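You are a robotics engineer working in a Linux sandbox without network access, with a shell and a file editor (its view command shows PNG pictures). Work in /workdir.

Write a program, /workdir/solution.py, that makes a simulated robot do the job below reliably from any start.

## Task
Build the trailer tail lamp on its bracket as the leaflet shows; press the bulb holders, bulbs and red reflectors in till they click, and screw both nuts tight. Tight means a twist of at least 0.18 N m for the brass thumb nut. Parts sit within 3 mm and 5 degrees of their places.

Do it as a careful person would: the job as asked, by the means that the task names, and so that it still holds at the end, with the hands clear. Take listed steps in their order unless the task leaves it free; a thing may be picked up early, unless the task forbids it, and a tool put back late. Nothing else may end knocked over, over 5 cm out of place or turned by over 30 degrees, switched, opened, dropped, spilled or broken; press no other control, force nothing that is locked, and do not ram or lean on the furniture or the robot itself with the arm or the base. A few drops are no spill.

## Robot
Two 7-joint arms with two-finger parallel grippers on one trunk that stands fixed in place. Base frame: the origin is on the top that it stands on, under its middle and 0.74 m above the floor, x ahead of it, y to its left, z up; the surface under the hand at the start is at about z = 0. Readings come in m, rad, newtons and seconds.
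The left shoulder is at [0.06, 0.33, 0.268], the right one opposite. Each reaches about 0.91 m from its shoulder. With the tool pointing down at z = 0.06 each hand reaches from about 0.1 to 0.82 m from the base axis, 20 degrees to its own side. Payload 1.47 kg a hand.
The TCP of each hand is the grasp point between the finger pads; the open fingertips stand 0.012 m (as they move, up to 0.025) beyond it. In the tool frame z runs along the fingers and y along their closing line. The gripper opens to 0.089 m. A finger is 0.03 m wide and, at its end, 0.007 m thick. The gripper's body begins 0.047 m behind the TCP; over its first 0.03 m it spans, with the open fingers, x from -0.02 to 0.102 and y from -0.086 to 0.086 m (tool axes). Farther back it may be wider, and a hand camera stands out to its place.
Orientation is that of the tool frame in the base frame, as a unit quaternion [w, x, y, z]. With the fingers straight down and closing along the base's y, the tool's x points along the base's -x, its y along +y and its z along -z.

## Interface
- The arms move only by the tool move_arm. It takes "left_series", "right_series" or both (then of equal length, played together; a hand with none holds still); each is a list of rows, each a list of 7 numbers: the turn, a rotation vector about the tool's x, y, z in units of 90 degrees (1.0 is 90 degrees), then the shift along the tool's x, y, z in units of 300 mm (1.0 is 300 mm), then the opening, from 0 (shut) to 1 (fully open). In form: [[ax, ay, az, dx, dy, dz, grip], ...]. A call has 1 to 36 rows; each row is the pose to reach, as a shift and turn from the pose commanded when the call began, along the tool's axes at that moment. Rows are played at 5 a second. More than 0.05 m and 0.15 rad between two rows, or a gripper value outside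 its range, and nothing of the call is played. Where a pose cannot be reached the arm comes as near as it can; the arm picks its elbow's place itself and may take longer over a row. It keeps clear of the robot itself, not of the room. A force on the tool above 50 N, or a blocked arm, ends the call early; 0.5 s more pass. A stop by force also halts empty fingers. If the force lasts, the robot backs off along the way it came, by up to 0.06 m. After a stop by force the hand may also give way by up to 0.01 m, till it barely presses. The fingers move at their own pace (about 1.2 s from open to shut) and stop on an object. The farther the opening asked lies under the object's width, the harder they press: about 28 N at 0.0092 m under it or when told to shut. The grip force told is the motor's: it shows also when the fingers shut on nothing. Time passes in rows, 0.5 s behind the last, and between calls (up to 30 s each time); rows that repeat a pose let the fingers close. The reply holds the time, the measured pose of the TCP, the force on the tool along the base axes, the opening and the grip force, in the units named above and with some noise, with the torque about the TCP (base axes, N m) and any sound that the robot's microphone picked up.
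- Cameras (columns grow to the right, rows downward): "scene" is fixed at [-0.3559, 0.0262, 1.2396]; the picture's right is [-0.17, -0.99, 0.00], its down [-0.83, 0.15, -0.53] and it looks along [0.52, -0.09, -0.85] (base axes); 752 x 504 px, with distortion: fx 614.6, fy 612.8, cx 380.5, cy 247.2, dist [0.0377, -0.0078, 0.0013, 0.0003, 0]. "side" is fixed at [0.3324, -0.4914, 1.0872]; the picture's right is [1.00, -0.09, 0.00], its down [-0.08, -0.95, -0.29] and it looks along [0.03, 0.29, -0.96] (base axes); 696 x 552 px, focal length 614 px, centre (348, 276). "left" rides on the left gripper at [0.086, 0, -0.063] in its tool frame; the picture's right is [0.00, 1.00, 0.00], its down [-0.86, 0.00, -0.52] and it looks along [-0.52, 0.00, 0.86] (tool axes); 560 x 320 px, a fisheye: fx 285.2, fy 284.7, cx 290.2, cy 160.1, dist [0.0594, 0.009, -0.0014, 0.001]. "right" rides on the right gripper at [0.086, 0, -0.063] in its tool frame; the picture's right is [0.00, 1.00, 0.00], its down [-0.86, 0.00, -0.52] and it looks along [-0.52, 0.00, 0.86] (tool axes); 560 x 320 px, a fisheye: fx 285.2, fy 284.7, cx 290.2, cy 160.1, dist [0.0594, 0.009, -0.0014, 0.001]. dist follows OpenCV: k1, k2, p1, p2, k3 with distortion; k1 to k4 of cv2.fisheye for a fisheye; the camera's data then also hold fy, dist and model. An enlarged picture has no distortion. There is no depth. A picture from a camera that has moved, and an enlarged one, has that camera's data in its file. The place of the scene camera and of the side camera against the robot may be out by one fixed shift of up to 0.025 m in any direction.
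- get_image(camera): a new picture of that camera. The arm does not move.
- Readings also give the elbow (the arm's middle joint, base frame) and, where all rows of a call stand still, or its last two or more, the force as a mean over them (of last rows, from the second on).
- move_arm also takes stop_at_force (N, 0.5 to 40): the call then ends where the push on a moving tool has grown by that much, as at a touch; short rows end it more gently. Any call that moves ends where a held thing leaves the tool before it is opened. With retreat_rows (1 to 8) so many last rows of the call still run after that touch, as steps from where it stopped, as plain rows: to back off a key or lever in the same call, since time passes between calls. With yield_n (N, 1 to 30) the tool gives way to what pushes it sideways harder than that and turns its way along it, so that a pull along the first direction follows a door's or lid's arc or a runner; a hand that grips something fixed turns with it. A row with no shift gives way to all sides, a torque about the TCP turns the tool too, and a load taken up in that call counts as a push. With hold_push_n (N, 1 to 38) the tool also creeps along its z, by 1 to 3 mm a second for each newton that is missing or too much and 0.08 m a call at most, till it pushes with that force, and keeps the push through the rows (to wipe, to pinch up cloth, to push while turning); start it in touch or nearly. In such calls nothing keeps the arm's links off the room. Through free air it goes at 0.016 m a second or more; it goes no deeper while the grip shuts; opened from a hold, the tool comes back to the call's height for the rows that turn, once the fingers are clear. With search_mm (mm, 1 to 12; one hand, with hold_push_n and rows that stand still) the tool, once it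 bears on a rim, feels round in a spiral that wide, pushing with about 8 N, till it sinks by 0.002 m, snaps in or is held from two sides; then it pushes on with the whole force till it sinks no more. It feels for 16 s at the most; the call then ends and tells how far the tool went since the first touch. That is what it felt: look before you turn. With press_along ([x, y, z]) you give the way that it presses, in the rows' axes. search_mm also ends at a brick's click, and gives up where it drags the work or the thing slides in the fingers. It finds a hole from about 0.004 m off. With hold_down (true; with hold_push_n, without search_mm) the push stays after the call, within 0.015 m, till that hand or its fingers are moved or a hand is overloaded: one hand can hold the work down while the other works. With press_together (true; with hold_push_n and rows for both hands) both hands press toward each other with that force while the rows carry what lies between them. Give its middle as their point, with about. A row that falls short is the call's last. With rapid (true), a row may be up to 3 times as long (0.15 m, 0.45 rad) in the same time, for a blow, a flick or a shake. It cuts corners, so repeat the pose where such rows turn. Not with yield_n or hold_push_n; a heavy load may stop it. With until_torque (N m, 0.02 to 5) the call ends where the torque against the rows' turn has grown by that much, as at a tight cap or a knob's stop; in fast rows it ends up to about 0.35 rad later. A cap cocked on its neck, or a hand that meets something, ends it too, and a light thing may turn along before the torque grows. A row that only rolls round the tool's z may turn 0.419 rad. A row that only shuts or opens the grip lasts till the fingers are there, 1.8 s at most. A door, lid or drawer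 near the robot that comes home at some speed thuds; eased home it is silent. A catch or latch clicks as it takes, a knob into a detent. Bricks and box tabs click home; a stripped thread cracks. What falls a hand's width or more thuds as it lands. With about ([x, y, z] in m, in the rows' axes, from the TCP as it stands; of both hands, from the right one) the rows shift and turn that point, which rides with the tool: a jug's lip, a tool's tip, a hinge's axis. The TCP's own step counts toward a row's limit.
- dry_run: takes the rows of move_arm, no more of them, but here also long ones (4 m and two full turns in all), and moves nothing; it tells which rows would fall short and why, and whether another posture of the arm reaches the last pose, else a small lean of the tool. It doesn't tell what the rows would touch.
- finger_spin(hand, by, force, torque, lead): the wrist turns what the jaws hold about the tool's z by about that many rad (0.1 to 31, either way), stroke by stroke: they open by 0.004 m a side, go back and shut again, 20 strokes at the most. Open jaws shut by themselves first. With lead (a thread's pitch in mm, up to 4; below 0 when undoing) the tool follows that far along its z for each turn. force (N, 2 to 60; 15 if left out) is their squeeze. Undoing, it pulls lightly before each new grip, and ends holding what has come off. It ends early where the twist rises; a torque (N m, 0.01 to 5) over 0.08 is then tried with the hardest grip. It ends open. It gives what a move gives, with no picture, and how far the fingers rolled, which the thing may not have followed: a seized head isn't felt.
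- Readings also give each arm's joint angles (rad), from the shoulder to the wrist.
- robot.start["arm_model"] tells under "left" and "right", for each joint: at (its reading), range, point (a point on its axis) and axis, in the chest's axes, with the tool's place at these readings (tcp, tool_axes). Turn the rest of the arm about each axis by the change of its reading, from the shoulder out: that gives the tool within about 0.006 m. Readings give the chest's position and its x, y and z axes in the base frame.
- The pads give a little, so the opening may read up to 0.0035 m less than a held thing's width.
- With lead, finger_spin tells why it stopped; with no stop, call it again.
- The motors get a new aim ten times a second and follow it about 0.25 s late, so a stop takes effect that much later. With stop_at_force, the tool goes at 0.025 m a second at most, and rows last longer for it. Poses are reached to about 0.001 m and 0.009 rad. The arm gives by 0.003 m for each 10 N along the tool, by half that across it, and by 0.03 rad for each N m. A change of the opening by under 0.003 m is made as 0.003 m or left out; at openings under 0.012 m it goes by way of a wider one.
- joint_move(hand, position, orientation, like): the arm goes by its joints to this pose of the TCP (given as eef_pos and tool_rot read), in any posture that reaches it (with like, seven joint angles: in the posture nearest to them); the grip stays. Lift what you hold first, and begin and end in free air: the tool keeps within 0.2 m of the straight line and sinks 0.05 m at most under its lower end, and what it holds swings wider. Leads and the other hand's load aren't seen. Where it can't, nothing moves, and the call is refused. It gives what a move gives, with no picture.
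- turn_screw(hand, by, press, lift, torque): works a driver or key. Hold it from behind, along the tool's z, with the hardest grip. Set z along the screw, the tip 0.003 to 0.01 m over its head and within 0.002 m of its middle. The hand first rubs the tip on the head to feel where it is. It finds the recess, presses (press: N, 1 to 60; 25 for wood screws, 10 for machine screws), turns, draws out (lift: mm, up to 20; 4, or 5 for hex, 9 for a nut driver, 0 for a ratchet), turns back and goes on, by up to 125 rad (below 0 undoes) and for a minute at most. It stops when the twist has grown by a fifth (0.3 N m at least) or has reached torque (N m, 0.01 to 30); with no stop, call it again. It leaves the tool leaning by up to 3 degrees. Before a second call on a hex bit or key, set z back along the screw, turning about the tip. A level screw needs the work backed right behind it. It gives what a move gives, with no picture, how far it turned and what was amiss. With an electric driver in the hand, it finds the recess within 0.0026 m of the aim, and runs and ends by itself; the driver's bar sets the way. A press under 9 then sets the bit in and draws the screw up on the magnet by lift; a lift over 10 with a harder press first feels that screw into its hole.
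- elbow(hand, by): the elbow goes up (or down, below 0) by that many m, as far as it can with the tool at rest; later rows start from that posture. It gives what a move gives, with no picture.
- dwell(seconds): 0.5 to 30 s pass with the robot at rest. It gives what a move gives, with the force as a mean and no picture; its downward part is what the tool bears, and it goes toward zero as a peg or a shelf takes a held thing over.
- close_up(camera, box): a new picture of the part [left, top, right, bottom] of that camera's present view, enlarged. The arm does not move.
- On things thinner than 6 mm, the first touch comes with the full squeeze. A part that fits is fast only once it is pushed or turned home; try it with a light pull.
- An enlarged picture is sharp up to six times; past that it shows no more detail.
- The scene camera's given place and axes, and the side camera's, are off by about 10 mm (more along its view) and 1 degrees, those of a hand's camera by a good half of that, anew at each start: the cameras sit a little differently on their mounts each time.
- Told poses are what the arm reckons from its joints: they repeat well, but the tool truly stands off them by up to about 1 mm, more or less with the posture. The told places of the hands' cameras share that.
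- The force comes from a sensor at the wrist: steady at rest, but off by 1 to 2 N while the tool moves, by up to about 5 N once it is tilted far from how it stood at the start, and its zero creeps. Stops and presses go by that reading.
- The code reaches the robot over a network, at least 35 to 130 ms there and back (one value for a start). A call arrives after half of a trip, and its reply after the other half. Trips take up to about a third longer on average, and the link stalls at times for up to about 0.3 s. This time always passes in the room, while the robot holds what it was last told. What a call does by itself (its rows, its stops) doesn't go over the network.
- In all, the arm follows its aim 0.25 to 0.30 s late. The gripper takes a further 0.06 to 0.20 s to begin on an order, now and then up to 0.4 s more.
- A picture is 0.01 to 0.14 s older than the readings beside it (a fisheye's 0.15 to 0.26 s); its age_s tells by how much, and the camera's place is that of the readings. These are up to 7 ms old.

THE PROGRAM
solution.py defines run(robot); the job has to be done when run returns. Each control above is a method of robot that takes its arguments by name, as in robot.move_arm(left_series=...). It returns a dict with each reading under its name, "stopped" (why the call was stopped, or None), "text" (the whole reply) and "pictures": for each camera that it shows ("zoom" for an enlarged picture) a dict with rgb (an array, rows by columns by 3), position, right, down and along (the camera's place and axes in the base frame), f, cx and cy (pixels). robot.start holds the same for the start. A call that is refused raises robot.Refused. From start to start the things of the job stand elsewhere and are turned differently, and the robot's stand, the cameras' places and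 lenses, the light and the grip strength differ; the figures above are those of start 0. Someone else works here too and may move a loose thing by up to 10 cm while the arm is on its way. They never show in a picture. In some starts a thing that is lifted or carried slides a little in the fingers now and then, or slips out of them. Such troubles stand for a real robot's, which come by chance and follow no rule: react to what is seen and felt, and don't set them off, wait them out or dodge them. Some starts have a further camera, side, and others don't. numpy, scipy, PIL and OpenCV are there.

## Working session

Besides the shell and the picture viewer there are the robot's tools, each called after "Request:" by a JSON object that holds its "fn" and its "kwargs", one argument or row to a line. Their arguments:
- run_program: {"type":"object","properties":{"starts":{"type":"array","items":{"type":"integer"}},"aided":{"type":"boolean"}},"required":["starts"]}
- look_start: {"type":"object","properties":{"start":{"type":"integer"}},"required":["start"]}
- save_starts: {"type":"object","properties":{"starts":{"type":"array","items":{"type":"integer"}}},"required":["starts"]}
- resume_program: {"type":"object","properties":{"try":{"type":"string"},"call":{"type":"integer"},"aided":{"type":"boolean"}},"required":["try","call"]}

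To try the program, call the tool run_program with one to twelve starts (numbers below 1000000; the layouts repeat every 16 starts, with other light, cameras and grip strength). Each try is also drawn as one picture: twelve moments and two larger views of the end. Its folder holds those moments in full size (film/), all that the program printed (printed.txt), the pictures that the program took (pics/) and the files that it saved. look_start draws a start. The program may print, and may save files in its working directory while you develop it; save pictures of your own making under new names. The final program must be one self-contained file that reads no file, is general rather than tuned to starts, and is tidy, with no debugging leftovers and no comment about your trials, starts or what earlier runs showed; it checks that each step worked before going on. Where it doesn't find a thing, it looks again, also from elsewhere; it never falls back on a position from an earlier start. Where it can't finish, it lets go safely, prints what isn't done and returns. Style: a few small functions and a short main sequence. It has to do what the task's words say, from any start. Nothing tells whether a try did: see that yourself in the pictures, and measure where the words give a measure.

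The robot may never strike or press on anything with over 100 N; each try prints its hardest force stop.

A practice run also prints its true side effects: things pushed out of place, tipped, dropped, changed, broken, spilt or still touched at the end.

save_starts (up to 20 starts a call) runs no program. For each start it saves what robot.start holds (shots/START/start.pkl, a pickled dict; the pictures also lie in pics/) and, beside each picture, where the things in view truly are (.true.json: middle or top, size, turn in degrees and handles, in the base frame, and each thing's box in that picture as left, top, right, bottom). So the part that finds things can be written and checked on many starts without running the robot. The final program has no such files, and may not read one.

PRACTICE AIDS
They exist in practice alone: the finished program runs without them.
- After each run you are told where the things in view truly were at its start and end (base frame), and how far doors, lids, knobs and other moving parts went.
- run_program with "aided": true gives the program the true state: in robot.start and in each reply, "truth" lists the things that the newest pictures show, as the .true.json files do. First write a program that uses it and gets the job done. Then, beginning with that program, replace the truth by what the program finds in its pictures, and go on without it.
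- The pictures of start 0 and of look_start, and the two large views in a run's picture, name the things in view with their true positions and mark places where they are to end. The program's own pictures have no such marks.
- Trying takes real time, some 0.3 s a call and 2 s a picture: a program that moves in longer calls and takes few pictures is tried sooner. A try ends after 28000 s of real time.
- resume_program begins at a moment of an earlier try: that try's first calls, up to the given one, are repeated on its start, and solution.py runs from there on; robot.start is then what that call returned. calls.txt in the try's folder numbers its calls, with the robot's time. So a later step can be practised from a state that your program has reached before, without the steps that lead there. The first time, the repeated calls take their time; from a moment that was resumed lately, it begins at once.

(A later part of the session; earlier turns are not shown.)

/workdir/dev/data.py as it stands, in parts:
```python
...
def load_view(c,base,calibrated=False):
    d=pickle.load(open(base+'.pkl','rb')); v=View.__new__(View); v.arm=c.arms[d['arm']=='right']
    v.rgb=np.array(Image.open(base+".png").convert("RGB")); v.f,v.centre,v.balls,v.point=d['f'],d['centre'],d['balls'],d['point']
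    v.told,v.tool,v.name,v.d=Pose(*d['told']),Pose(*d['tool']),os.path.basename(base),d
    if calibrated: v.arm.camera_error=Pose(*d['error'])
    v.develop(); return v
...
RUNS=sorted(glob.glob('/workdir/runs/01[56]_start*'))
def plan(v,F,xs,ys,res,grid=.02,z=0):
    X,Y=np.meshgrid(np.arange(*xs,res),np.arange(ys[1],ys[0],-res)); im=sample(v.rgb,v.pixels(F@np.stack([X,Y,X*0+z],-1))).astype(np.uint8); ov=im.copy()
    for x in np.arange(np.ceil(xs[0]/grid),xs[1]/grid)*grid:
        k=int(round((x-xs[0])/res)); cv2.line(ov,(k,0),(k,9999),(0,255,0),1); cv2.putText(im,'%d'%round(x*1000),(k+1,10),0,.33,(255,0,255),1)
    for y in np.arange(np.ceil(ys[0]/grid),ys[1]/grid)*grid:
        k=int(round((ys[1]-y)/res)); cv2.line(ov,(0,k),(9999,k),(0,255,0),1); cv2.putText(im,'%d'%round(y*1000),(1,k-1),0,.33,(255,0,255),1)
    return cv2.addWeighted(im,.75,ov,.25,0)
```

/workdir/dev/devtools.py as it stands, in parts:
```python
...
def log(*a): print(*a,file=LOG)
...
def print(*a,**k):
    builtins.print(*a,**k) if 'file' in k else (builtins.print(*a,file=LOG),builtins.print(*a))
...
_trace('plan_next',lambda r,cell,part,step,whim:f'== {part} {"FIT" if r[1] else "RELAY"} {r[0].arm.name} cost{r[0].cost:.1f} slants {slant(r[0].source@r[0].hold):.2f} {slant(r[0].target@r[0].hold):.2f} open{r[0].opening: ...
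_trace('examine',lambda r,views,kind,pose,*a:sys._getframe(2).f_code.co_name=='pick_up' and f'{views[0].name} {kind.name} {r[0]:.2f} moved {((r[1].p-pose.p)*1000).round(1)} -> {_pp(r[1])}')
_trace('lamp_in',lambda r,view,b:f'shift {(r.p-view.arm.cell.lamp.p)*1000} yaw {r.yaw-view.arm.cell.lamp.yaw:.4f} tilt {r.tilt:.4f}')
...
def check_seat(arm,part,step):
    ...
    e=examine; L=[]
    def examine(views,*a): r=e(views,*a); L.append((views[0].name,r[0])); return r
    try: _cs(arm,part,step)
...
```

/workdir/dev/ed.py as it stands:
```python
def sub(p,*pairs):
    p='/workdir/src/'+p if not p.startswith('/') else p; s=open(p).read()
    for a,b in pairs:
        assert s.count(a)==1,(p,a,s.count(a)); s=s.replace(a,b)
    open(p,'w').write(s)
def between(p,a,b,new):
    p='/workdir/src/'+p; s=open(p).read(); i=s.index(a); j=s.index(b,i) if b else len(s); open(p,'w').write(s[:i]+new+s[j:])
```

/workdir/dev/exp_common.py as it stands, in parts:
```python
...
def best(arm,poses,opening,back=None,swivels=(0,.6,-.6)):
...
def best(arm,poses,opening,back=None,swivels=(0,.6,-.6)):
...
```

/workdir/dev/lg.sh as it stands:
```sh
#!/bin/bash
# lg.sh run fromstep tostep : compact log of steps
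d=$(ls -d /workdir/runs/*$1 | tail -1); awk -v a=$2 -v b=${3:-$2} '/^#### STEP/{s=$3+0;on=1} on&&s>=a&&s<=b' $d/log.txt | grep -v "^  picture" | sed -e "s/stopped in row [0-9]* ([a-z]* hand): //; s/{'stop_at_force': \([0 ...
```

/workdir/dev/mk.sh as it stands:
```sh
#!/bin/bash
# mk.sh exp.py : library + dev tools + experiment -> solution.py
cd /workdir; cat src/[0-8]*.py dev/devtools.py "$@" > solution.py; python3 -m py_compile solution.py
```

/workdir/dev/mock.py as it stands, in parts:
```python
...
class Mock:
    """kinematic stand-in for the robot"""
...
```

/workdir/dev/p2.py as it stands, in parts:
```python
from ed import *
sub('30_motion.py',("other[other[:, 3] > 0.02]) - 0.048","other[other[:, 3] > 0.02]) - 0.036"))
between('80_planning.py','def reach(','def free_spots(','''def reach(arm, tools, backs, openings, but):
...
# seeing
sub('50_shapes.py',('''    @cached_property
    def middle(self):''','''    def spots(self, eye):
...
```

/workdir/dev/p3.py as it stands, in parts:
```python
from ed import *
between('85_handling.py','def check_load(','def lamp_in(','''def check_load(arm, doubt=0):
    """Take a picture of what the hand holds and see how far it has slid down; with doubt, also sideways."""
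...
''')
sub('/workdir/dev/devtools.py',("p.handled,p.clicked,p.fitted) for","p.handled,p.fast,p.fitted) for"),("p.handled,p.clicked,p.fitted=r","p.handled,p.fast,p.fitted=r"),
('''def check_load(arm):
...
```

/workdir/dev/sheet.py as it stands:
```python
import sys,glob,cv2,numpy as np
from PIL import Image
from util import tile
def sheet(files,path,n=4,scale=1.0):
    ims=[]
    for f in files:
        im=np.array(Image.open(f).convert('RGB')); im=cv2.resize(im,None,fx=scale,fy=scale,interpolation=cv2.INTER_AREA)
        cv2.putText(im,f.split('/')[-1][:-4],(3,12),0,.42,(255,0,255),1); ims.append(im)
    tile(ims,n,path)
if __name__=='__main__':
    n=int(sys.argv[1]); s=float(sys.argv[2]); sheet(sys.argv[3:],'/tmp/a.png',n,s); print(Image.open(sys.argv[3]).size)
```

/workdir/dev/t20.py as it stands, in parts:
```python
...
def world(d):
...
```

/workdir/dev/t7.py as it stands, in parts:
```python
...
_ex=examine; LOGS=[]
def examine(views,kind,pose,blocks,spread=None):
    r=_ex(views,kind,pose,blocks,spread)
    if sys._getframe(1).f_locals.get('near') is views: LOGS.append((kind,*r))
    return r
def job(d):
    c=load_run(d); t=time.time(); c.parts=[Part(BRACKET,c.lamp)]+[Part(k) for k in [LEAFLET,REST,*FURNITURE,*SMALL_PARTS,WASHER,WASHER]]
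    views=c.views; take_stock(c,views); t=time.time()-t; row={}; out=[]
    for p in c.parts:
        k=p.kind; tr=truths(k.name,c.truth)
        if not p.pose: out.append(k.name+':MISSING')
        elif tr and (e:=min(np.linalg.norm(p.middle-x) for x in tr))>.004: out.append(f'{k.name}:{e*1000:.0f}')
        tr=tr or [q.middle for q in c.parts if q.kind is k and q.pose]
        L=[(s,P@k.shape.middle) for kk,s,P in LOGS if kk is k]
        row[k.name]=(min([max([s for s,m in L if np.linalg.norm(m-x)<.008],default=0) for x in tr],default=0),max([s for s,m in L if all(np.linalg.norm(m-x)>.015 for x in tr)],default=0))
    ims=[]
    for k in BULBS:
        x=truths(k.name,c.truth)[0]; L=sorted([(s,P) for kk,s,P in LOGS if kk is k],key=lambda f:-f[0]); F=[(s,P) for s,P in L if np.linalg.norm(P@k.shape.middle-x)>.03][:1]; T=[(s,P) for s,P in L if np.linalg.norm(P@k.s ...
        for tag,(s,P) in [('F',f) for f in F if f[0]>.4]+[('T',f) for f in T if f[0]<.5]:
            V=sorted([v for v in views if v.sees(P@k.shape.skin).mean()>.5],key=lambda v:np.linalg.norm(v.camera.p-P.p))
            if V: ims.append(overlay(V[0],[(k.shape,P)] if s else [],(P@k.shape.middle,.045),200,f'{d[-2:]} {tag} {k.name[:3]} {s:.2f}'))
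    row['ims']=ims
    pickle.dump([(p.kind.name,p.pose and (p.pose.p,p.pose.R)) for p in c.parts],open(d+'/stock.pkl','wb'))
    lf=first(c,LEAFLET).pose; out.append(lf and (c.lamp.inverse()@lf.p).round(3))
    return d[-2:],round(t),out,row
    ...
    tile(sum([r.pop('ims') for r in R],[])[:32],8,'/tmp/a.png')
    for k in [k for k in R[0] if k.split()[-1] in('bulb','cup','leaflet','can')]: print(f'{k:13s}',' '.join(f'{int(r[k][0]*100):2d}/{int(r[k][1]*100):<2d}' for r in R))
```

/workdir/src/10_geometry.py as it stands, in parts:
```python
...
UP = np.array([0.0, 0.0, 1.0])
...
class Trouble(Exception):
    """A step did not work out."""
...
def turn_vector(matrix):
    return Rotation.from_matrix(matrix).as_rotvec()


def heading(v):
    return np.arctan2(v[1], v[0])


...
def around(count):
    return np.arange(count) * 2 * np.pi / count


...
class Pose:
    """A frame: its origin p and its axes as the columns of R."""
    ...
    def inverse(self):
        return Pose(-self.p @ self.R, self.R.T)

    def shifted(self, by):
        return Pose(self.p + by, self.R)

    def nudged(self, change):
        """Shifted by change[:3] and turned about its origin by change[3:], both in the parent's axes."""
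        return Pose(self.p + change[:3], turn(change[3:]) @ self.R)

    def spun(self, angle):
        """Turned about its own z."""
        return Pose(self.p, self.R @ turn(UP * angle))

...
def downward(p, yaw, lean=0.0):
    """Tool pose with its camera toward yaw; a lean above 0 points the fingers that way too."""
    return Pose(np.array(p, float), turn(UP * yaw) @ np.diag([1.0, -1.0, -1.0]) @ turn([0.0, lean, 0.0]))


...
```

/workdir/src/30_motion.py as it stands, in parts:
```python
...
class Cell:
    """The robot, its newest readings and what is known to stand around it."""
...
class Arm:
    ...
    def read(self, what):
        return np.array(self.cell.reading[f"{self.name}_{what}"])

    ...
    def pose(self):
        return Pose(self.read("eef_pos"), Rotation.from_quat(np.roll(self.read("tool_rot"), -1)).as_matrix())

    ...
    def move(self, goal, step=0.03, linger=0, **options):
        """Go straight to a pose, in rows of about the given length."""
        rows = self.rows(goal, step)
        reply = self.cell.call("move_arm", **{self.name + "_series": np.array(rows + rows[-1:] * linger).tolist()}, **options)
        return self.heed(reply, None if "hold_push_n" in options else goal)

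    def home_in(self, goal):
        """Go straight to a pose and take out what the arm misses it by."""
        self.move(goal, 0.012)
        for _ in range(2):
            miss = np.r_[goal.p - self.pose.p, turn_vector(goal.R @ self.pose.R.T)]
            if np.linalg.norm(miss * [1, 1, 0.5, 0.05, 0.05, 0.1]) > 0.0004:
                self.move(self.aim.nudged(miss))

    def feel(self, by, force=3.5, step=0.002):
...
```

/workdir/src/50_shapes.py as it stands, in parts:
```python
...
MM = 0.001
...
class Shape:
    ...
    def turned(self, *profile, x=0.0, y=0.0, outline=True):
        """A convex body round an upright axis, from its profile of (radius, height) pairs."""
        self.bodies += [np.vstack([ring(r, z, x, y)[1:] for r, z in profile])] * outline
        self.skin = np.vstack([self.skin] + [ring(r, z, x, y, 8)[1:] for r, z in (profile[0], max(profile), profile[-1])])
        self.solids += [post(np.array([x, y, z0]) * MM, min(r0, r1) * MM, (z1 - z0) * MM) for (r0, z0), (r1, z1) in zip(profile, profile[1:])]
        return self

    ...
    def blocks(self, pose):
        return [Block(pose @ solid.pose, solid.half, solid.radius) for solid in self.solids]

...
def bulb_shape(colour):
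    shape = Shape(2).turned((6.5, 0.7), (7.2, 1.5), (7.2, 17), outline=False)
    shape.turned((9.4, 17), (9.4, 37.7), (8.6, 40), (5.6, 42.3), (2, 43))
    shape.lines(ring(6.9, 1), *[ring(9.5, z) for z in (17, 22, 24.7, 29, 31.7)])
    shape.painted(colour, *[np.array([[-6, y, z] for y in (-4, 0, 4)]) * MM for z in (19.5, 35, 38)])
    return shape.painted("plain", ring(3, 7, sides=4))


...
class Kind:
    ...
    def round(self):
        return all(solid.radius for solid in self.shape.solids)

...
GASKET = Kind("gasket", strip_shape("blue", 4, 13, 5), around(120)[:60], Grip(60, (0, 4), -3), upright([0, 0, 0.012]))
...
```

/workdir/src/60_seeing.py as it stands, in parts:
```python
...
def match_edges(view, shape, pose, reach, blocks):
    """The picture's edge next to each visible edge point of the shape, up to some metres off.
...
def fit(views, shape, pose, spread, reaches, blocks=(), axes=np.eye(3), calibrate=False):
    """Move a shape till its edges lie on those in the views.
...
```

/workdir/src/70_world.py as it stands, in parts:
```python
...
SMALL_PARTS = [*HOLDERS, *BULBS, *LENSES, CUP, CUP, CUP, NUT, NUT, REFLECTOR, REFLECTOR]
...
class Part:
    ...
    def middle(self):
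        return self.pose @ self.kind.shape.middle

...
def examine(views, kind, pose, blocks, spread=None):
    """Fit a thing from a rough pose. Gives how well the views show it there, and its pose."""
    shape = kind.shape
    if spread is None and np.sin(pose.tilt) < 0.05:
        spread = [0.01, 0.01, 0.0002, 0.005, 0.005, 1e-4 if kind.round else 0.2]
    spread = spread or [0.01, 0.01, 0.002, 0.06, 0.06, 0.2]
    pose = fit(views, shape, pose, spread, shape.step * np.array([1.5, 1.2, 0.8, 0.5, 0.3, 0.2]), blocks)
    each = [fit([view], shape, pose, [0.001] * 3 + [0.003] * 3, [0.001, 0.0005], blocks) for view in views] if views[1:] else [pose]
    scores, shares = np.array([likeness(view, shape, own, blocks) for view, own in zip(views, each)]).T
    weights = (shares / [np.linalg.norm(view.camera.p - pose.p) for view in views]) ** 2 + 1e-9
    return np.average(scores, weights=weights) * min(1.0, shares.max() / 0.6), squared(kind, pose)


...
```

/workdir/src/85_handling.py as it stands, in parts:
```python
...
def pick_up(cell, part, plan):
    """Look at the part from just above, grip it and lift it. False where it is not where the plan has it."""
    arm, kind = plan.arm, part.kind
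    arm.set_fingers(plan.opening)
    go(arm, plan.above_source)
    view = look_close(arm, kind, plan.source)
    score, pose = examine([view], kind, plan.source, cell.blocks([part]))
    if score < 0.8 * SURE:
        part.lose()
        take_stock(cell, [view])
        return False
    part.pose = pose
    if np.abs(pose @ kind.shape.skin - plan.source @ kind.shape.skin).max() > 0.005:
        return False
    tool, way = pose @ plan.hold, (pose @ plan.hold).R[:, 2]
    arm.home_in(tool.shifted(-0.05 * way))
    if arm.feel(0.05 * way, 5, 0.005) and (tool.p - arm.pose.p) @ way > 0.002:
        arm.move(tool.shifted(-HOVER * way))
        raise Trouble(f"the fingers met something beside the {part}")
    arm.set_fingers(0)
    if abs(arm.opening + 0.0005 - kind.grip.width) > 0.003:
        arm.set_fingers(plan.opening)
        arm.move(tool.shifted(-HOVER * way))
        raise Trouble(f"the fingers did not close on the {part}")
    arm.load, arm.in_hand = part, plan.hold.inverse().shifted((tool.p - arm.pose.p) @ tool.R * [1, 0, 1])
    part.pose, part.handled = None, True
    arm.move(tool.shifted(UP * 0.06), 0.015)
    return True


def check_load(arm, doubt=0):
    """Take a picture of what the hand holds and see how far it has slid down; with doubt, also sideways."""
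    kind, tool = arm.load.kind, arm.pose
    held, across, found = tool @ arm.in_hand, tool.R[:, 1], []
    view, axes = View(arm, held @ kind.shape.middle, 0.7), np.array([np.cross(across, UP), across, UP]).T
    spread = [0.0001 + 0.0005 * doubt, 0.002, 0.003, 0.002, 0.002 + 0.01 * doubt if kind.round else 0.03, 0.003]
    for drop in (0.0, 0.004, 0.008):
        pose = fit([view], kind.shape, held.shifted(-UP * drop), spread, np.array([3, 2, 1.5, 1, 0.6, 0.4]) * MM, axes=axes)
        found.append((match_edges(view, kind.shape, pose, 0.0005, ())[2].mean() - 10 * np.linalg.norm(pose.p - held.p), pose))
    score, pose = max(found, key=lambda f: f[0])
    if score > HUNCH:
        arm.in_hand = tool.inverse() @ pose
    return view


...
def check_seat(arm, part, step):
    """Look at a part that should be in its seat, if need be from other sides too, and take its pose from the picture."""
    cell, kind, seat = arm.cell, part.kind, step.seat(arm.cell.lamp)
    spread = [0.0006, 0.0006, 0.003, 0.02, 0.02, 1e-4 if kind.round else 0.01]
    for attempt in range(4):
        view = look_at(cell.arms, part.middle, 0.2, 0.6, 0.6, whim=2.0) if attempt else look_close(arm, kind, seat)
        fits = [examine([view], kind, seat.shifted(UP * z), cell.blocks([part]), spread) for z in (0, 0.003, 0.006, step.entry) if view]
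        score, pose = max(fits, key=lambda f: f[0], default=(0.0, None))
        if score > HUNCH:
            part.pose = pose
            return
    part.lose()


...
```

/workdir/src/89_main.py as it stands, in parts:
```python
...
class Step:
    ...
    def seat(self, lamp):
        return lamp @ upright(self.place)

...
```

```bash
cd /workdir/dev; export OMP_NUM_THREADS=1 OPENBLAS_NUM_THREADS=1; sed -i "s/if k.split()\[-1\] in('bulb','cup','leaflet','can')\]/if k.split()[-1] in('bulb','cup','nut','washer','holder')]/" t7.py; timeout 280 python3 t7.py 4; sed -i 's/spread = \[0.01, 0.01, 0.0002,/spread = [0.01, 0.01, 0.001,/' ../src/70_world.py; timeout 280 python3 t7.py 4
```

```text
t0 42 ['orange bulb:MISSING', 'nut:MISSING', array([-0.017,  0.186,  0.   ])]
t1 46 ['white bulb:MISSING', 'nut:MISSING', 'washer:MISSING', array([-0.178,  0.482, -0.   ])]
34 50 ['nut:MISSING', array([-0.049,  0.2  ,  0.   ])]
35 51 ['orange bulb:MISSING', 'red bulb:MISSING', 'white bulb:MISSING', array([-0.023,  0.188,  0.001])]
orange holder 78/0  74/0  76/13 79/18
red holder    81/26 75/0  82/34 77/26
white holder  63/34 79/38 82/29 87/23
orange bulb   47/38 55/24 58/39 47/34
red bulb      71/24 66/19 64/35 45/31
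white bulb    62/38  0/27 58/31 50/38
cup           62/35 57/31 58/37 61/36
nut           61/52 81/49 81/52 63/0 
washer        62/0  53/0  95/0  90/0 
t0 43 ['orange bulb:MISSING', 'nut:MISSING', array([-0.017,  0.186,  0.001])]
t1 50 ['can:MISSING', 'white bulb:MISSING', array([-0.178,  0.482, -0.   ])]
34 58 ['nut:MISSING', array([-0.051,  0.197,  0.003])]
35 59 ['orange bulb:MISSING', 'red bulb:MISSING', 'white bulb:MISSING', array([-0.023,  0.187,  0.003])]
orange holder 78/0  74/0  76/15 79/24
red holder    81/25 74/0  82/34 76/26
white holder  63/36 79/36 82/31 87/24
orange bulb   47/38 55/24 58/39 47/34
red bulb      71/24 66/19 64/35 45/31
white bulb    62/38  0/38 58/31 50/38
cup           62/33 56/35 58/36 61/35
nut           61/52 79/0  81/52 78/0 
washer        60/0  91/0  95/0  95/0 
```

```bash
cd /workdir/dev; cat > p4.py <<'EOF'
from ed import *
between('70_world.py','def examine(','    pose = fit(views, shape, pose, spread, shape.step','''def grounded(kind, pose):
    """The pose set right down on the bench, or on the thing's stand, where it is nearly there."""
    low, stand = ((p @ kind.shape.skin)[:, 2].min() for p in (pose, kind.stance))
    return next((pose.shifted(UP * (z - low)) for z in (stand, 0.0) if abs(z - low) < 0.003), pose)


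def examine(views, kind, pose, blocks, aside=0.01, height=0.001, tilt=0.005):
    """Fit a thing from a pose that may be off by so much. Gives how well the views show it there, and its pose."""
    shape, standing = kind.shape, np.sin(pose.tilt) < 0.05
    spread = [aside, aside, height, *[tilt if standing else 0.06] * 2, 1e-4 if standing and kind.round else 20 * aside]
''')
sub('85_handling.py',("examine([view], kind, plan.source, cell.blocks([part]))","examine([view], kind, grounded(kind, plan.source), cell.blocks([part]), height=0.0002)"),
("    spread = [0.0006, 0.0006, 0.003, 0.02, 0.02, 1e-4 if kind.round else 0.01]\n",""),
("""        fits = [examine([view], kind, seat.shifted(UP * z), cell.blocks([part]), spread) for z in (0, 0.003, 0.006, step.entry) if view]""",
"""        fits = [examine([view], kind, seat.shifted(UP * z), cell.blocks([part]), 0.0006, 0.003, 0.02)
                for z in (0, 0.003, 0.006, step.entry) if view]"""))
sub('50_shapes.py',("turned((6.5, 0.7), (7.2, 1.5)","turned((6.5, 0), (7.2, 1.5)"))
sub('/workdir/dev/t7.py',("def examine(views,kind,pose,blocks,spread=None):\n    r=_ex(views,kind,pose,blocks,spread)","def examine(views,kind,pose,blocks):\n    r=_ex(views,kind,pose,blocks)"),
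("    pickle.dump([(p.kind.name,p.pose and (p.pose.p,p.pose.R)) for p in c.parts],open(d+'/stock.pkl','wb'))\n",""))
sub('/workdir/dev/devtools.py',("lambda r,views,kind,pose,*a:sys","lambda r,views,kind,pose,*a,**k:sys"))
EOF
python3 p4.py; export OMP_NUM_THREADS=1 OPENBLAS_NUM_THREADS=1; cat > t27.py <<'EOF'
exec(open('data.py').read())
for d in RUNS:
    S=pickle.load(open(d+'/stock.pkl','rb')); print(d[-2:],[n for n,p in S if not p])
# in-hand fits on the saved views
import re
for d in sorted(glob.glob('../runs/017_start*')):
    s=int(d.split('start')[-1]); c=Cell(Mock(s%16,globals())); L=open(d+'/log.txt').read().split('\n')
    for i,l in enumerate(L):
        if l.startswith('plan_next:'): plan=l
        if l.startswith('check_load'):
            v=load_view(c,d+'/'+L[i-1].split()[-1],True); kind=next(k for k in SMALL_PARTS+[GASKET] if plan.split('== ')[1].startswith(k.name))
            hp=np.array(plan.split('hold [')[1].split(']')[0].split(),float); mid=v.tool.inverse()@v.point; best=None
            for lean in around(32)[:17]:
                for sp in (0,np.pi):
                    h=Pose(hp,downward([0,0,0],0,lean).R).spun(sp).inverse(); e=np.linalg.norm(h@kind.shape.middle-mid)+.01*(v.tool@h).tilt
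                    if not best or e<best[0]: best=e,h
            h=best[1]; h=h.shifted(mid-h@kind.shape.middle); held=v.tool@h; across=v.tool.R[:,1]; axes=np.array([np.cross(across,UP),across,UP]).T; out=[]
            spread=[0.0001,0.002,0.003,0.002,0.002 if kind.round else 0.03,0.003]
            for drop in (0,.004,.008):
                P=fit([v],kind.shape,held.shifted(-UP*drop),spread,np.array([3,2,1.5,1,.6,.4])*MM,axes=axes); out.append(f'{((P.p-held.p)@axes*1000).round(1)} {match_edges(v,kind.shape,P,.0005,())[2].mean():.2f}')
            print(s,v.name,kind.name[-6:],*out)
EOF
timeout 500 python3 t27.py
```

```text
t0 ['orange bulb', 'nut']
t1 ['can', 'white bulb']
34 ['nut']
35 ['orange bulb', 'red bulb', 'white bulb']
36 ['orange bulb']
37 ['orange bulb', 'white bulb']
38 []
39 ['orange bulb', 'red bulb']
41 []
43 []
44 []
45 []
46 []
47 []
15 v0082 gasket [ 0.1 -0.4  0.2] 0.86 [ 0.1 -0.4  0.2] 0.86 [ 0.   0.5 -2.4] 0.31
15 v0104 holder [-0.  -0.2 -0.8] 0.69 [-0.  -0.2 -0.8] 0.69 [-0.  -0.2 -6. ] 0.22
15 v0138 holder [-0.  -0.2  0. ] 0.70 [ 0.  -0.2  0. ] 0.70 [-0.   0.1 -3.4] 0.22
15 v0195 holder [ 0.  -0.9 -0.1] 0.62 [ 0.  -0.9 -0.1] 0.62 [-0.   0.1 -3.7] 0.23
15 v0231 cup [-0.   1.   0.7] 0.68 [-0.  -0.2 -1.8] 0.40 [-0.   1.  -8.3] 0.23
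15 v0250 cup [-0.   0.8  1.3] 0.65 [ 0.   0.7 -2.1] 0.35 [-0.   0.7 -7.7] 0.22
15 v0272 cup [-0.   0.4  0.8] 0.65 [ 0.   0.5 -2.5] 0.33 [ 0.   0.5 -8.2] 0.25
2 v0135 gasket [ 0.2 -1.8  0.6] 0.77 [ 0.2 -1.8 -0.6] 0.42 [ 0.   0.4 -5.3] 0.18
2 v0172 holder [-0.   0.6 -1. ] 0.59 [-0.   0.6 -1.1] 0.57 [ 0.   0.6 -6.8] 0.21
2 v0219 holder [ 0.  -0.3 -1. ] 0.65 [ 0.  -0.3 -1. ] 0.64 [-0.  -0.7 -4.1] 0.23
2 v0253 holder [ 0.  -2.   0.1] 0.67 [ 0. -2.  0.] 0.67 [-0.   0.1 -5.5] 0.13
2 v0290 cup [-0.   0.2  0.6] 0.57 [ 0.  -0.3 -2.7] 0.40 [-0.   0.  -8.1] 0.24
2 v0315 cup [-0.   0.4  1. ] 0.70 [ 0.  -1.  -2.7] 0.25 [ 0.   1.7 -5.5] 0.21
2 v0338 cup [-0.1  0.4 -0.4] 0.60 [-0.  -0.9 -2.9] 0.46 [-0.   0.4 -7.9] 0.23
2 v0360 e bulb [0.  1.5 0.1] 0.59 [-0.   0.8 -4.9] 0.20 [ 0.   0.8 -7.6] 0.18
4 v0087 gasket [-0.1  0.9 -0.1] 0.91 [-0.1  0.9 -0.1] 0.91 [ 0.  -1.1 -5.5] 0.26
4 v0110 holder [ 0.   0.5 -0.5] 0.69 [ 0.   0.5 -0.5] 0.69 [ 0.   0.8 -4.6] 0.29
8 v0079 gasket [ 0.3  0.1 -0.3] 0.81 [ 0.3  0.1 -0.3] 0.81 [ 0.1  0.  -1.6] 0.42
8 v0102 holder [0.  0.5 0.4] 0.65 [0.  0.6 0.1] 0.56 [ 0.   0.6 -6.5] 0.20
8 v0140 holder [0.1 0.1 1.2] 0.64 [0.1 0.1 1.2] 0.64 [-0.  -0.5 -9.3] 0.16
8 v0208 holder [ 0.1 -0.5  2.8] 0.63 [ 0.   0.1 -2.3] 0.21 [ 0.  -0.8 -8.1] 0.21
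```

```bash
cd /workdir; W=170 dev/lg.sh 017_start8 3 | sed -n '14,52p'; cd dev; python3 sheet.py 2 0.9 ../runs/017_start8/v0199.png ../runs/017_start8/v0208.png 2>&1 | tail -1; ls ../runs/017_start8/v0[12]*.png | tr '\n' ' ' | sed 's/..\/runs\/017_start8\///g'
```

```text
the fingers did not close on the white holder; trying again
plan_next: == white holder FIT left cost0.4 slants .00 .00 open0.042 from [ .6917  .3395 -.0005] to [ .371  -.1118  .0115] hold [.     .     .0409]
  [179] 320s m l  p[.6914,.3395,.1101] F[-.2,-.6,.0] w0.0413 
  [180] 321s joint l  p[.6914,.3395,.1101] F[.0,-.4,.1] w0.0413 
examine: white holder .03 moved [ 2.5257 -.4189  .3974] -> [ .6943  .339  -.0001] yaw-2.356 tilt0.000
take_stock: missing white holder | hunches 
  [183] 324s joint l  p[.6714,.3037,.2194] F[-.2,-.7,.1] w0.0413 
take_stock: missing  | hunches 
plan_next: == white holder FIT left cost2.5 slants .39 .39 open0.033 from [ .6997  .4253 -.0003] to [ .371  -.1118  .0115] hold [.0012 .     .0448]
  [186] 329s m l  p[.6704,.303,.2212] F[-.3,-1.0,-.5] w0.0332 
  [187] 334s joint l  p[.562,.5784,.0896] F[-.3,-.8,.1] w0.0332 
  [188] 335s joint l  p[.6899,.4478,.1088] F[-.7,-.8,.0] w0.0332 
examine: white holder .39 moved [.2734 1.0261 .2294] -> [ .7     .4263 -.0001] yaw-1.178 tilt0.000
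take_stock: missing white holder | hunches 
  [191] 339s joint l  p[.6628,.4464,.2202] F[-.5,-.7,.0] w0.0332 
take_stock: missing  | hunches 
plan_next: == white holder FIT left cost2.8 slants .39 .39 open0.033 from [ .6998  .4257 -.0005] to [ .371  -.1118  .0115] hold [.0012 .     .0448]
  [194] 343s m l  p[.6632,.4467,.2207] F[-.6,-.7,-.2] w0.0332 
  [195] 347s joint l  p[.5868,.46,.307] F[.1,-.9,.0] w0.0332 
  [196] 349s joint l  p[.6903,.4494,.1087] F[-.6,-.5,.0] w0.0332 
examine: white holder .87 moved [ .016  -.215   .0066] -> [ .6999  .4255 -.0005] yaw-1.178 tilt0.000
  [199] 351s m l  p[.6927,.4414,.0901] F[-.2,-.6,-.4] w0.0332 
  [200] 352s m l  p[.6933,.4434,.0912] F[-.4,-.6,.0] w0.0332 
  [201] 353s m l  p[.6928,.4419,.0903] F[-.4,-.7,-.2] w0.0332 
  [202] 356s m l feel5 p[.7004,.4234,.0438] F[-.5,-.6,.0] w0.0332 
  [203] 357s m l  p[.7004,.4236,.0439] F[-.3,-.5,.2] w0.024 
  [204] 359s m l  p[.7002,.4248,.1044] F[-.5,-.6,-.3] w0.024 
  [205] 361s joint l  p[.5567,.2958,.172] F[-.2,-.2,-.2] w0.024 
  [206] 363s joint l  p[.3694,-.1134,.0931] F[-.4,-.5,-.2] w0.024 
check_load: shift [-1.1815 -.4797 -1.0054] turn [-.0001 -.0129 -.0001] like ((0.17014324608703946), (0.9295774647887324))
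lamp_in: shift [-.4291 -.0566  .1443] yaw .0001 tilt .0020
  [209] 365s m l  p[.368,-.1136,.0705] F[-.1,-.7,-.4] w0.024 
  [210] 368s m l feel3.5 p[.369,-.1131,.0552] F[.1,-.7,-.3] w0.024 FORCE
  [211] 369s m l  p[.3679,-.1135,.0552] F[.0,-.5,-.1] w0.0328 
  [212] 370s m l  p[.3687,-.1136,.126] F[.0,-.6,-.6] w0.0328 
examine: white holder .86 moved [-.1669 -.4049  6.4498] -> [ .3704 -.1123  .011 ] yaw-2.356 tilt0.000
examine: white holder .87 moved [-.1847 -.4284 -7.2297] -> [ .3704 -.1123  .0113] yaw-2.356 tilt0.000
examine: white holder .87 moved [-.1787 -.4142  1.5796] -> [ .3704 -.1123  .0111] yaw-2.356 tilt0.000
  [215] 373s m l  p[.3682,-.1137,.1256] F[.0,-.4,-.7] w0.012 
FileNotFoundError: [Errno 2] No such file or directory: '../runs/017_start8/v0199.png'
v0102.png v0111.png v0126.png v0130.png v0140.png v0149.png v0166.png v0173.png v0182.png v0185.png v0190.png v0193.png v0198.png v0208.png v0214.png v0231.png v0234.png v0237.png v0240.png v0243.png v0246.png v0249.png v0252.png v0255.png v0258.png v0261.png v0264.png v0268.png v0271.png v0274.png v0277.png v0280.png v0283.png v0286.png v0291.png v0294.png v0297.png 
```

```bash
cd /workdir/dev; cat > p5.py <<'EOF'
from ed import *
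sub('85_handling.py',("    spread = [0.0001 + 0.0005 * doubt, 0.002, 0.003, 0.002, 0.002 + 0.01 * doubt if kind.round else 0.03, 0.003]\n",
"    aside, down, lean = ((0.0001, 0.003, 0.002), (0.002, 0.0002, 0.002), (0.002, 0.002, 0.03))[doubt]\n    spread = [aside, 0.002, down, 0.002, lean if kind.round else 0.03, 0.003]\n"),
("        arm.in_hand = tool.inverse() @ pose\n","        arm.in_hand = tool.inverse() @ pose.shifted(UP * min(0.0, held.p[2] - pose.p[2]))\n"),
("        raise Trouble(f\"the fingers met something beside the {part}\")\n","        raise Trouble(f\"the fingers met something beside the {part}\")\n    arm.correct(tool)\n"))
sub('30_motion.py',('''    def home_in(self, goal):
        """Go straight to a pose and take out what the arm misses it by."""
        self.move(goal, 0.012)
        for _ in range(2):
            miss = np.r_[goal.p - self.pose.p, turn_vector(goal.R @ self.pose.R.T)]
            if np.linalg.norm(miss * [1, 1, 0.5, 0.05, 0.05, 0.1]) > 0.0004:
                self.move(self.aim.nudged(miss))
''','''    def correct(self, goal):
        """Take out what the arm misses a pose by."""
        for share in (0.9, 0.6):
            miss = np.r_[goal.p - self.pose.p, turn_vector(goal.R @ self.pose.R.T)]
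            if np.linalg.norm(miss * [1, 1, 0.5, 0.05, 0.05, 0.1]) > 0.0005:
                self.move(self.aim.nudged(share * miss))

    def home_in(self, goal):
        self.move(goal, 0.012)
        self.correct(goal)
'''))
EOF
python3 p5.py; cat > t28.py <<'EOF'
exec(open('t20.py').read().split('def job')[0])
import traceback
for tag in ('t1','38'):
    c=world([d for d in RUNS if d.endswith(tag)][0])
    print(tag,'lamp',c.lamp.p,c.lamp.yaw,[(str(p),p.middle.round(3).tolist(),round(float(heading(p.pose.R[:,2])),2)) for p in c.parts if 'bulb' in str(p)])
EOF
python3 t28.py; cd ..; dev/mk.sh
```

```text
t1 lamp [ 0.2205 -0.2494  0.    ] -1.5719935893562613 [('orange bulb', [0.216, 0.115, 0.011], -0.09), ('red bulb', [0.153, -0.154, 0.014], 2.35), ('white bulb', [-0.077, 0.066, 0.009], 3.05)]
38 lamp [ 0.2197 -0.25   -0.    ] -1.5709955440324437 [('orange bulb', [0.098, -0.109, 0.009], 0.4), ('red bulb', [-0.015, -0.131, 0.01], 2.74), ('white bulb', [0.159, -0.267, 0.013], 2.0)]
```

Request:
{"fn": "run_program", "kwargs": {
  "starts": [48,50,51,53,56]
}}

```text
start 48: the program ran to its end; ended at 591 s after 283 calls; force stops 0; side effects: tl holder turn on the floor; picture: runs/020_start48/film.png
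truly, at the start (base frame, m): blue lamp gasket middle [0.244, -0.003, 0.014], turned 45.0 degrees; black lamp cover middle [0.494, -0.444, 0.017], turned 46.0 degrees; chrome reflector cup middle [0.558, -0.513, 0.013], turned 77.0 degrees; orange lamp lens middle [0.296, -0.3, 0.019], turned -13.0 degrees; chrome reflector cup middle [0.709, -0.322, 0.013], turned 171.0 degrees; red lamp lens middle [0.617, -0.46, 0.019], turned 41.0 degrees; chrome reflector cup middle [0.58, -0.246, 0.013], turned 93.0 degrees; white lamp lens middle [0.718, -0.504, 0.019], turned -156.0 degrees; nylon washer middle [0.14, 0.082, 0.02], turned -41.0 degrees; nylon washer middle [0.178, 0.049, 0.02], turned -41.0 degrees; orange bulb holder middle [0.061, -0.223, 0.014], turned 153.0 degrees; orange lamp bulb middle [0.178, -0.163, 0.009], turned -148.0 degrees; red bulb holder middle [0.448, -0.063, 0.014], turned -76.0 degrees; red lamp bulb middle [0.207, -0.327, 0.009], turned -140.0 degrees; white bulb holder middle [-0.03, 0.078, 0.014], turned -9.0 degrees; white lamp bulb middle [0.255, -0.208, 0.01], turned 18.0 degrees
truly, at the end (base frame, m): blue lamp gasket middle [0.404, -0.163, 0.016], turned -45.0 degrees; black lamp cover middle [0.494, -0.444, 0.017], turned 46.0 degrees; chrome reflector cup middle [0.558, -0.513, 0.013], turned 77.0 degrees; orange lamp lens middle [0.296, -0.3, 0.019], turned -13.0 degrees; chrome reflector cup middle [0.709, -0.322, 0.013], turned 171.0 degrees; red lamp lens middle [0.617, -0.46, 0.019], turned 41.0 degrees; chrome reflector cup middle [0.58, -0.246, 0.013], turned 93.0 degrees; white lamp lens middle [0.718, -0.504, 0.019], turned -156.0 degrees; nylon washer middle [0.14, 0.082, 0.02], turned -41.0 degrees; nylon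 washer middle [0.178, 0.049, 0.02], turned -41.0 degrees; orange bulb holder middle [-0.431, 0.078, -0.726], turned 22.0 degrees; orange lamp bulb middle [0.178, -0.163, 0.009], turned -148.0 degrees; red bulb holder middle [0.448, -0.063, 0.014], turned -76.0 degrees; red lamp bulb middle [0.207, -0.327, 0.009], turned -140.0 degrees; white bulb holder middle [-0.03, 0.078, 0.014], turned -9.0 degrees; white lamp bulb middle [0.255, -0.208, 0.01], turned 18.0 degrees
the fingers did not close on the orange holder; trying again
the right arm finds no way; trying again
the fingers did not close on the orange holder; trying again
the right arm finds no way; trying again
the right arm finds no way; trying again
the right arm finds no way; trying again
WATCHDOG

start 50: the program ran to its end; ended at 1529 s after 752 calls; force stops 0; side effects: none; picture: runs/020_start50/film.png
truly, at the start (base frame, m): blue lamp gasket middle [0.549, 0.324, 0.014], turned -46.0 degrees; black lamp cover middle [0.298, -0.05, 0.017], turned -47.0 degrees; chrome reflector cup middle [0.025, 0.104, 0.013], turned 105.0 degrees; orange lamp lens middle [0.083, -0.062, 0.019], turned -91.0 degrees; chrome reflector cup middle [0.422, 0.009, 0.013], turned 21.0 degrees; red lamp lens middle [0.094, -0.185, 0.019], turned 21.0 degrees; chrome reflector cup middle [0.196, 0.296, 0.013], turned 158.0 degrees; white lamp lens middle [0.247, -0.122, 0.019], turned 146.0 degrees; nylon washer middle [0.625, 0.487, 0.02], turned -154.0 degrees; nylon washer middle [0.58, 0.465, 0.02], turned -154.0 degrees; orange bulb holder middle [0.839, 0.206, 0.014], turned -43.0 degrees; orange lamp bulb middle [0.556, 0.567, 0.009], turned 36.0 degrees; red bulb holder middle [0.555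, 0.153, 0.014], turned 112.0 degrees; red lamp bulb middle [0.527, 0.076, 0.009], turned -176.0 degrees; white bulb holder middle [0.693, 0.397, 0.014], turned -172.0 degrees; white lamp bulb middle [0.744, 0.427, 0.009], turned -123.0 degrees
truly, at the end (base frame, m): blue lamp gasket middle [0.403, 0.163, 0.016], turned -135.0 degrees; black lamp cover middle [0.402, 0.162, 0.035], turned 45.0 degrees; chrome reflector cup middle [0.359, 0.118, 0.031], turned 59.0 degrees; orange lamp lens middle [0.447, 0.206, 0.057], turned -46.0 degrees; chrome reflector cup middle [0.447, 0.207, 0.031], turned 43.0 degrees; red lamp lens middle [0.402, 0.163, 0.057], turned -24.0 degrees; chrome reflector cup middle [0.403, 0.163, 0.031], turned 85.0 degrees; white lamp lens middle [0.359, 0.118, 0.057], turned 168.0 degrees; nylon washer middle [0.318, 0.078, 0.053], turned 138.0 degrees; nylon washer middle [0.488, 0.248, 0.053], turned 180.0 degrees; orange bulb holder middle [0.447, 0.207, 0.018], turned -178.0 degrees; orange lamp bulb middle [0.446, 0.207, 0.042], turned 32.0 degrees; red bulb holder middle [0.403, 0.163, 0.018], turned 112.0 degrees; red lamp bulb middle [0.403, 0.163, 0.042], turned -52.0 degrees; white bulb holder middle [0.359, 0.119, 0.018], turned 144.0 degrees; white lamp bulb middle [0.359, 0.119, 0.042], turned -70.0 degrees
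the fingers did not close on the cup; trying again
the left arm finds no way; trying again
the left arm finds no way; trying again
the left arm finds no way; trying again
The lamp is built.

start 51: the program ran to its end; ended at 751 s after 442 calls; force stops 0; side effects: none; picture: runs/020_start51/film.png
truly, at the start (base frame, m): blue lamp gasket middle [0.582, 0.318, 0.014], turned -45.0 degrees; black lamp cover middle [0.21, 0.079, 0.017], turned -46.0 degrees; chrome reflector cup middle [-0.001, 0.177, 0.013], turned 22.0 degrees; orange lamp lens middle [0.205, 0.277, 0.019], turned 161.0 degrees; chrome reflector cup middle [0.463, 0.039, 0.013], turned -133.0 degrees; red lamp lens middle [0.162, -0.023, 0.019], turned 134.0 degrees; chrome reflector cup middle [0.318, -0.289, 0.013], turned -135.0 degrees; white lamp lens middle [0.105, -0.191, 0.019], turned 100.0 degrees; nylon washer middle [0.573, 0.502, 0.02], turned -135.0 degrees; nylon washer middle [0.537, 0.467, 0.02], turned -135.0 degrees; orange bulb holder middle [0.845, 0.335, 0.014], turned 18.0 degrees; orange lamp bulb middle [0.361, 0.453, 0.01], turned -36.0 degrees; red bulb holder middle [0.314, 0.234, 0.014], turned -40.0 degrees; red lamp bulb middle [0.876, 0.15, 0.009], turned -65.0 degrees; white bulb holder middle [0.482, 0.491, 0.014], turned 152.0 degrees; white lamp bulb middle [0.71, 0.373, 0.009], turned -167.0 degrees
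truly, at the end (base frame, m): blue lamp gasket middle [0.403, 0.162, 0.016], turned -135.0 degrees; black lamp cover middle [0.21, 0.079, 0.017], turned -46.0 degrees; chrome reflector cup middle [0.403, 0.163, 0.031], turned -46.0 degrees; orange lamp lens middle [0.205, 0.277, 0.019], turned 161.0 degrees; chrome reflector cup middle [0.447, 0.206, 0.031], turned -111.0 degrees; red lamp lens middle [0.162, -0.023, 0.019], turned 134.0 degrees; chrome reflector cup middle [0.359, 0.119, 0.031], turned -91.0 degrees; white lamp lens middle [0.105, -0.191, 0.019], turned 100.0 degrees; nylon washer middle [0.573, 0.502, 0.02], turned -135.0 degrees; nylon washer middle [0.537, 0.467, 0.02], turned -135.0 degrees; orange bulb holder middle [0.447, 0.206, 0.018], turned -118.0 degrees; orange lamp bulb middle [0.447, 0.206, 0.042], turned -129.0 degrees; red bulb holder middle [0.403, 0.163, 0.018], turned -41.0 degrees; red lamp bulb middle [0.876, 0.15, 0.009], turned -65.0 degrees; white bulb holder middle [0.359, 0.119, 0.018], turned 106.0 degrees; white lamp bulb middle [0.71, 0.373, 0.009], turned -167.0 degrees
the right arm finds no way; trying again
the right arm finds no way; trying again
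the right arm finds no way; trying again
the right arm finds no way; trying again
the right arm finds no way; trying again
no arm can take the red bulb from where it lies; trying again
no arm can take the red bulb from where it lies; trying again
no arm can take the red bulb from where it lies; trying again
no arm can take the red bulb from where it lies; trying again
no arm can take the red bulb from where it lies; trying again
no arm can take the red bulb from where it lies; trying again
no arm can take the red bulb from where it lies; trying again
no arm can take the red bulb from where it lies; trying again
no arm can take the red bulb from where it lies; trying again
no arm can take the red bulb from where it lies; trying again
no arm can take the red bulb from where it lies; trying again
no arm can take the red bulb from where it lies; trying again
no arm can take the red bulb from where it lies; trying again
no arm can take the red bulb from where it lies; trying again
no arm can take the red bulb from where it lies; trying again
Stopped: the red bulb could not be fitted. Not fitted: red bulb, white bulb, orange lens, red lens, white lens, cover, washer, washer, nut, nut, reflector, reflector.

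start 53: the program ran to its end; ended at 2082 s after 1098 calls; force stops 0; side effects: none; picture: runs/020_start53/film.png
truly, at the start (base frame, m): blue lamp gasket middle [0.397, 0.174, 0.014], turned 0.0 degrees; black lamp cover middle [0.338, -0.354, 0.017], turned 84.0 degrees; chrome reflector cup middle [0.54, -0.507, 0.013], turned 83.0 degrees; orange lamp lens middle [0.137, -0.41, 0.019], turned -32.0 degrees; chrome reflector cup middle [0.546, -0.382, 0.013], turned -123.0 degrees; red lamp lens middle [0.478, -0.014, 0.019], turned -165.0 degrees; chrome reflector cup middle [0.218, -0.271, 0.013], turned 155.0 degrees; white lamp lens middle [0.267, -0.548, 0.019], turned -112.0 degrees; nylon washer middle [0.251, 0.302, 0.02], turned -89.0 degrees; nylon washer middle [0.252, 0.252, 0.02], turned -89.0 degrees; orange bulb holder middle [0.201, 0.126, 0.014], turned -89.0 degrees; orange lamp bulb middle [0.377, 0.26, 0.009], turned 70.0 degrees; red bulb holder middle [0.175, -0.02, 0.014], turned 68.0 degrees; red lamp bulb middle [0.157, 0.334, 0.009], turned 37.0 degrees; white bulb holder middle [0.206, 0.056, 0.014], turned -166.0 degrees; white lamp bulb middle [0.24, -0.117, 0.009], turned -89.0 degrees
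truly, at the end (base frame, m): blue lamp gasket middle [0.37, -0.049, 0.016], turned -90.0 degrees; black lamp cover middle [0.371, -0.049, 0.035], turned 90.0 degrees; chrome reflector cup middle [0.37, -0.112, 0.031], turned 127.0 degrees; orange lamp lens middle [0.371, 0.012, 0.057], turned -33.0 degrees; chrome reflector cup middle [0.37, -0.05, 0.031], turned -78.0 degrees; red lamp lens middle [0.37, -0.05, 0.057], turned -165.0 degrees; chrome reflector cup middle [0.37, 0.012, 0.031], turned 111.0 degrees; white lamp lens middle [0.37, -0.112, 0.057], turned -45.0 degrees; nylon washer middle [0.37, -0.17, 0.053], turned -134.0 degrees; nylon washer middle [0.37, 0.07, 0.053], turned -114.0 degrees; orange bulb holder middle [0.37, 0.012, 0.018], turned -112.0 degrees; orange lamp bulb middle [0.37, 0.012, 0.042], turned -3.0 degrees; red bulb holder middle [0.37, -0.05, 0.018], turned 46.0 degrees; red lamp bulb middle [0.37, -0.05, 0.042], turned 80.0 degrees; white bulb holder middle [0.37, -0.112, 0.018], turned 149.0 degrees; white lamp bulb middle [0.369, -0.111, 0.042], turned 0.0 degrees
the right arm finds no way; trying again
the right arm finds no way; trying again
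the right arm finds no way; trying again
the fingers did not close on the orange lens; trying again
the fingers did not close on the orange lens; trying again
the fingers did not close on the orange lens; trying again
the fingers did not close on the orange lens; trying again
the fingers did not close on the orange lens; trying again
the fingers did not close on the orange lens; trying again
the fingers did not close on the orange lens; trying again
the fingers did not close on the orange lens; trying again
the fingers did not close on the orange lens; trying again
the fingers did not close on the orange lens; trying again
the right arm finds no way; trying again
the right arm finds no way; trying again
the right arm finds no way; trying again
The lamp is built.

start 56: the program ran to its end; ended at 1941 s after 967 calls; force stops 1, the hardest at 50 N; side effects: none; picture: runs/020_start56/film.png
truly, at the start (base frame, m): blue lamp gasket middle [0.37, 0.175, 0.014], turned 0.0 degrees; black lamp cover middle [0.37, -0.275, 0.017], turned 0.0 degrees; chrome reflector cup middle [0.198, -0.104, 0.013], turned -145.0 degrees; orange lamp lens middle [0.375, -0.447, 0.019], turned 80.0 degrees; chrome reflector cup middle [0.541, -0.356, 0.013], turned -111.0 degrees; red lamp lens middle [0.182, -0.276, 0.019], turned 78.0 degrees; chrome reflector cup middle [0.251, -0.391, 0.013], turned 126.0 degrees; white lamp lens middle [0.527, -0.462, 0.019], turned -157.0 degrees; nylon washer middle [0.25, 0.31, 0.02], turned -90.0 degrees; nylon washer middle [0.25, 0.26, 0.02], turned -90.0 degrees; orange bulb holder middle [0.192, 0.269, 0.014], turned -166.0 degrees; orange lamp bulb middle [0.461, -0.002, 0.009], turned -107.0 degrees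; red bulb holder middle [0.294, 0.372, 0.014], turned -73.0 degrees; red lamp bulb middle [0.424, 0.309, 0.009], turned -88.0 degrees; white bulb holder middle [0.691, 0.34, 0.014], turned -53.0 degrees; white lamp bulb middle [0.504, 0.405, 0.009], turned 167.0 degrees
truly, at the end (base frame, m): blue lamp gasket middle [0.37, -0.051, 0.016], turned -90.0 degrees; black lamp cover middle [0.369, -0.051, 0.035], turned 90.0 degrees; chrome reflector cup middle [0.37, 0.012, 0.031], turned -122.0 degrees; orange lamp lens middle [0.37, 0.011, 0.057], turned 148.0 degrees; chrome reflector cup middle [0.37, -0.051, 0.031], turned -66.0 degrees; red lamp lens middle [0.37, -0.05, 0.057], turned 31.0 degrees; chrome reflector cup middle [0.37, -0.113, 0.031], turned -9.0 degrees; white lamp lens middle [0.37, -0.112, 0.057], turned -111.0 degrees; nylon washer middle [0.37, -0.17, 0.053], turned -113.0 degrees; nylon washer middle [0.37, 0.071, 0.053], turned -44.0 degrees; orange bulb holder middle [0.37, 0.012, 0.018], turned 163.0 degrees; orange lamp bulb middle [0.37, 0.012, 0.042], turned -45.0 degrees; red bulb holder middle [0.37, -0.05, 0.018], turned 8.0 degrees; red lamp bulb middle [0.37, -0.05, 0.042], turned -44.0 degrees; white bulb holder middle [0.37, -0.112, 0.018], turned -97.0 degrees; white lamp bulb middle [0.37, -0.112, 0.042], turned 167.0 degrees
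the left arm finds no way; trying again
the left arm finds no way; trying again
the fingers did not close on the orange holder; trying again
the left arm finds no way; trying again
the left arm finds no way; trying again
the right arm finds no way; trying again
the right arm finds no way; trying again
the fingers did not close on the red lens; trying again
the right arm finds no way; trying again
the right arm finds no way; trying again
the right arm finds no way; trying again
the right arm finds no way; trying again
the right arm finds no way; trying again
the fingers did not close on the red lens; trying again
The lamp is built.
```

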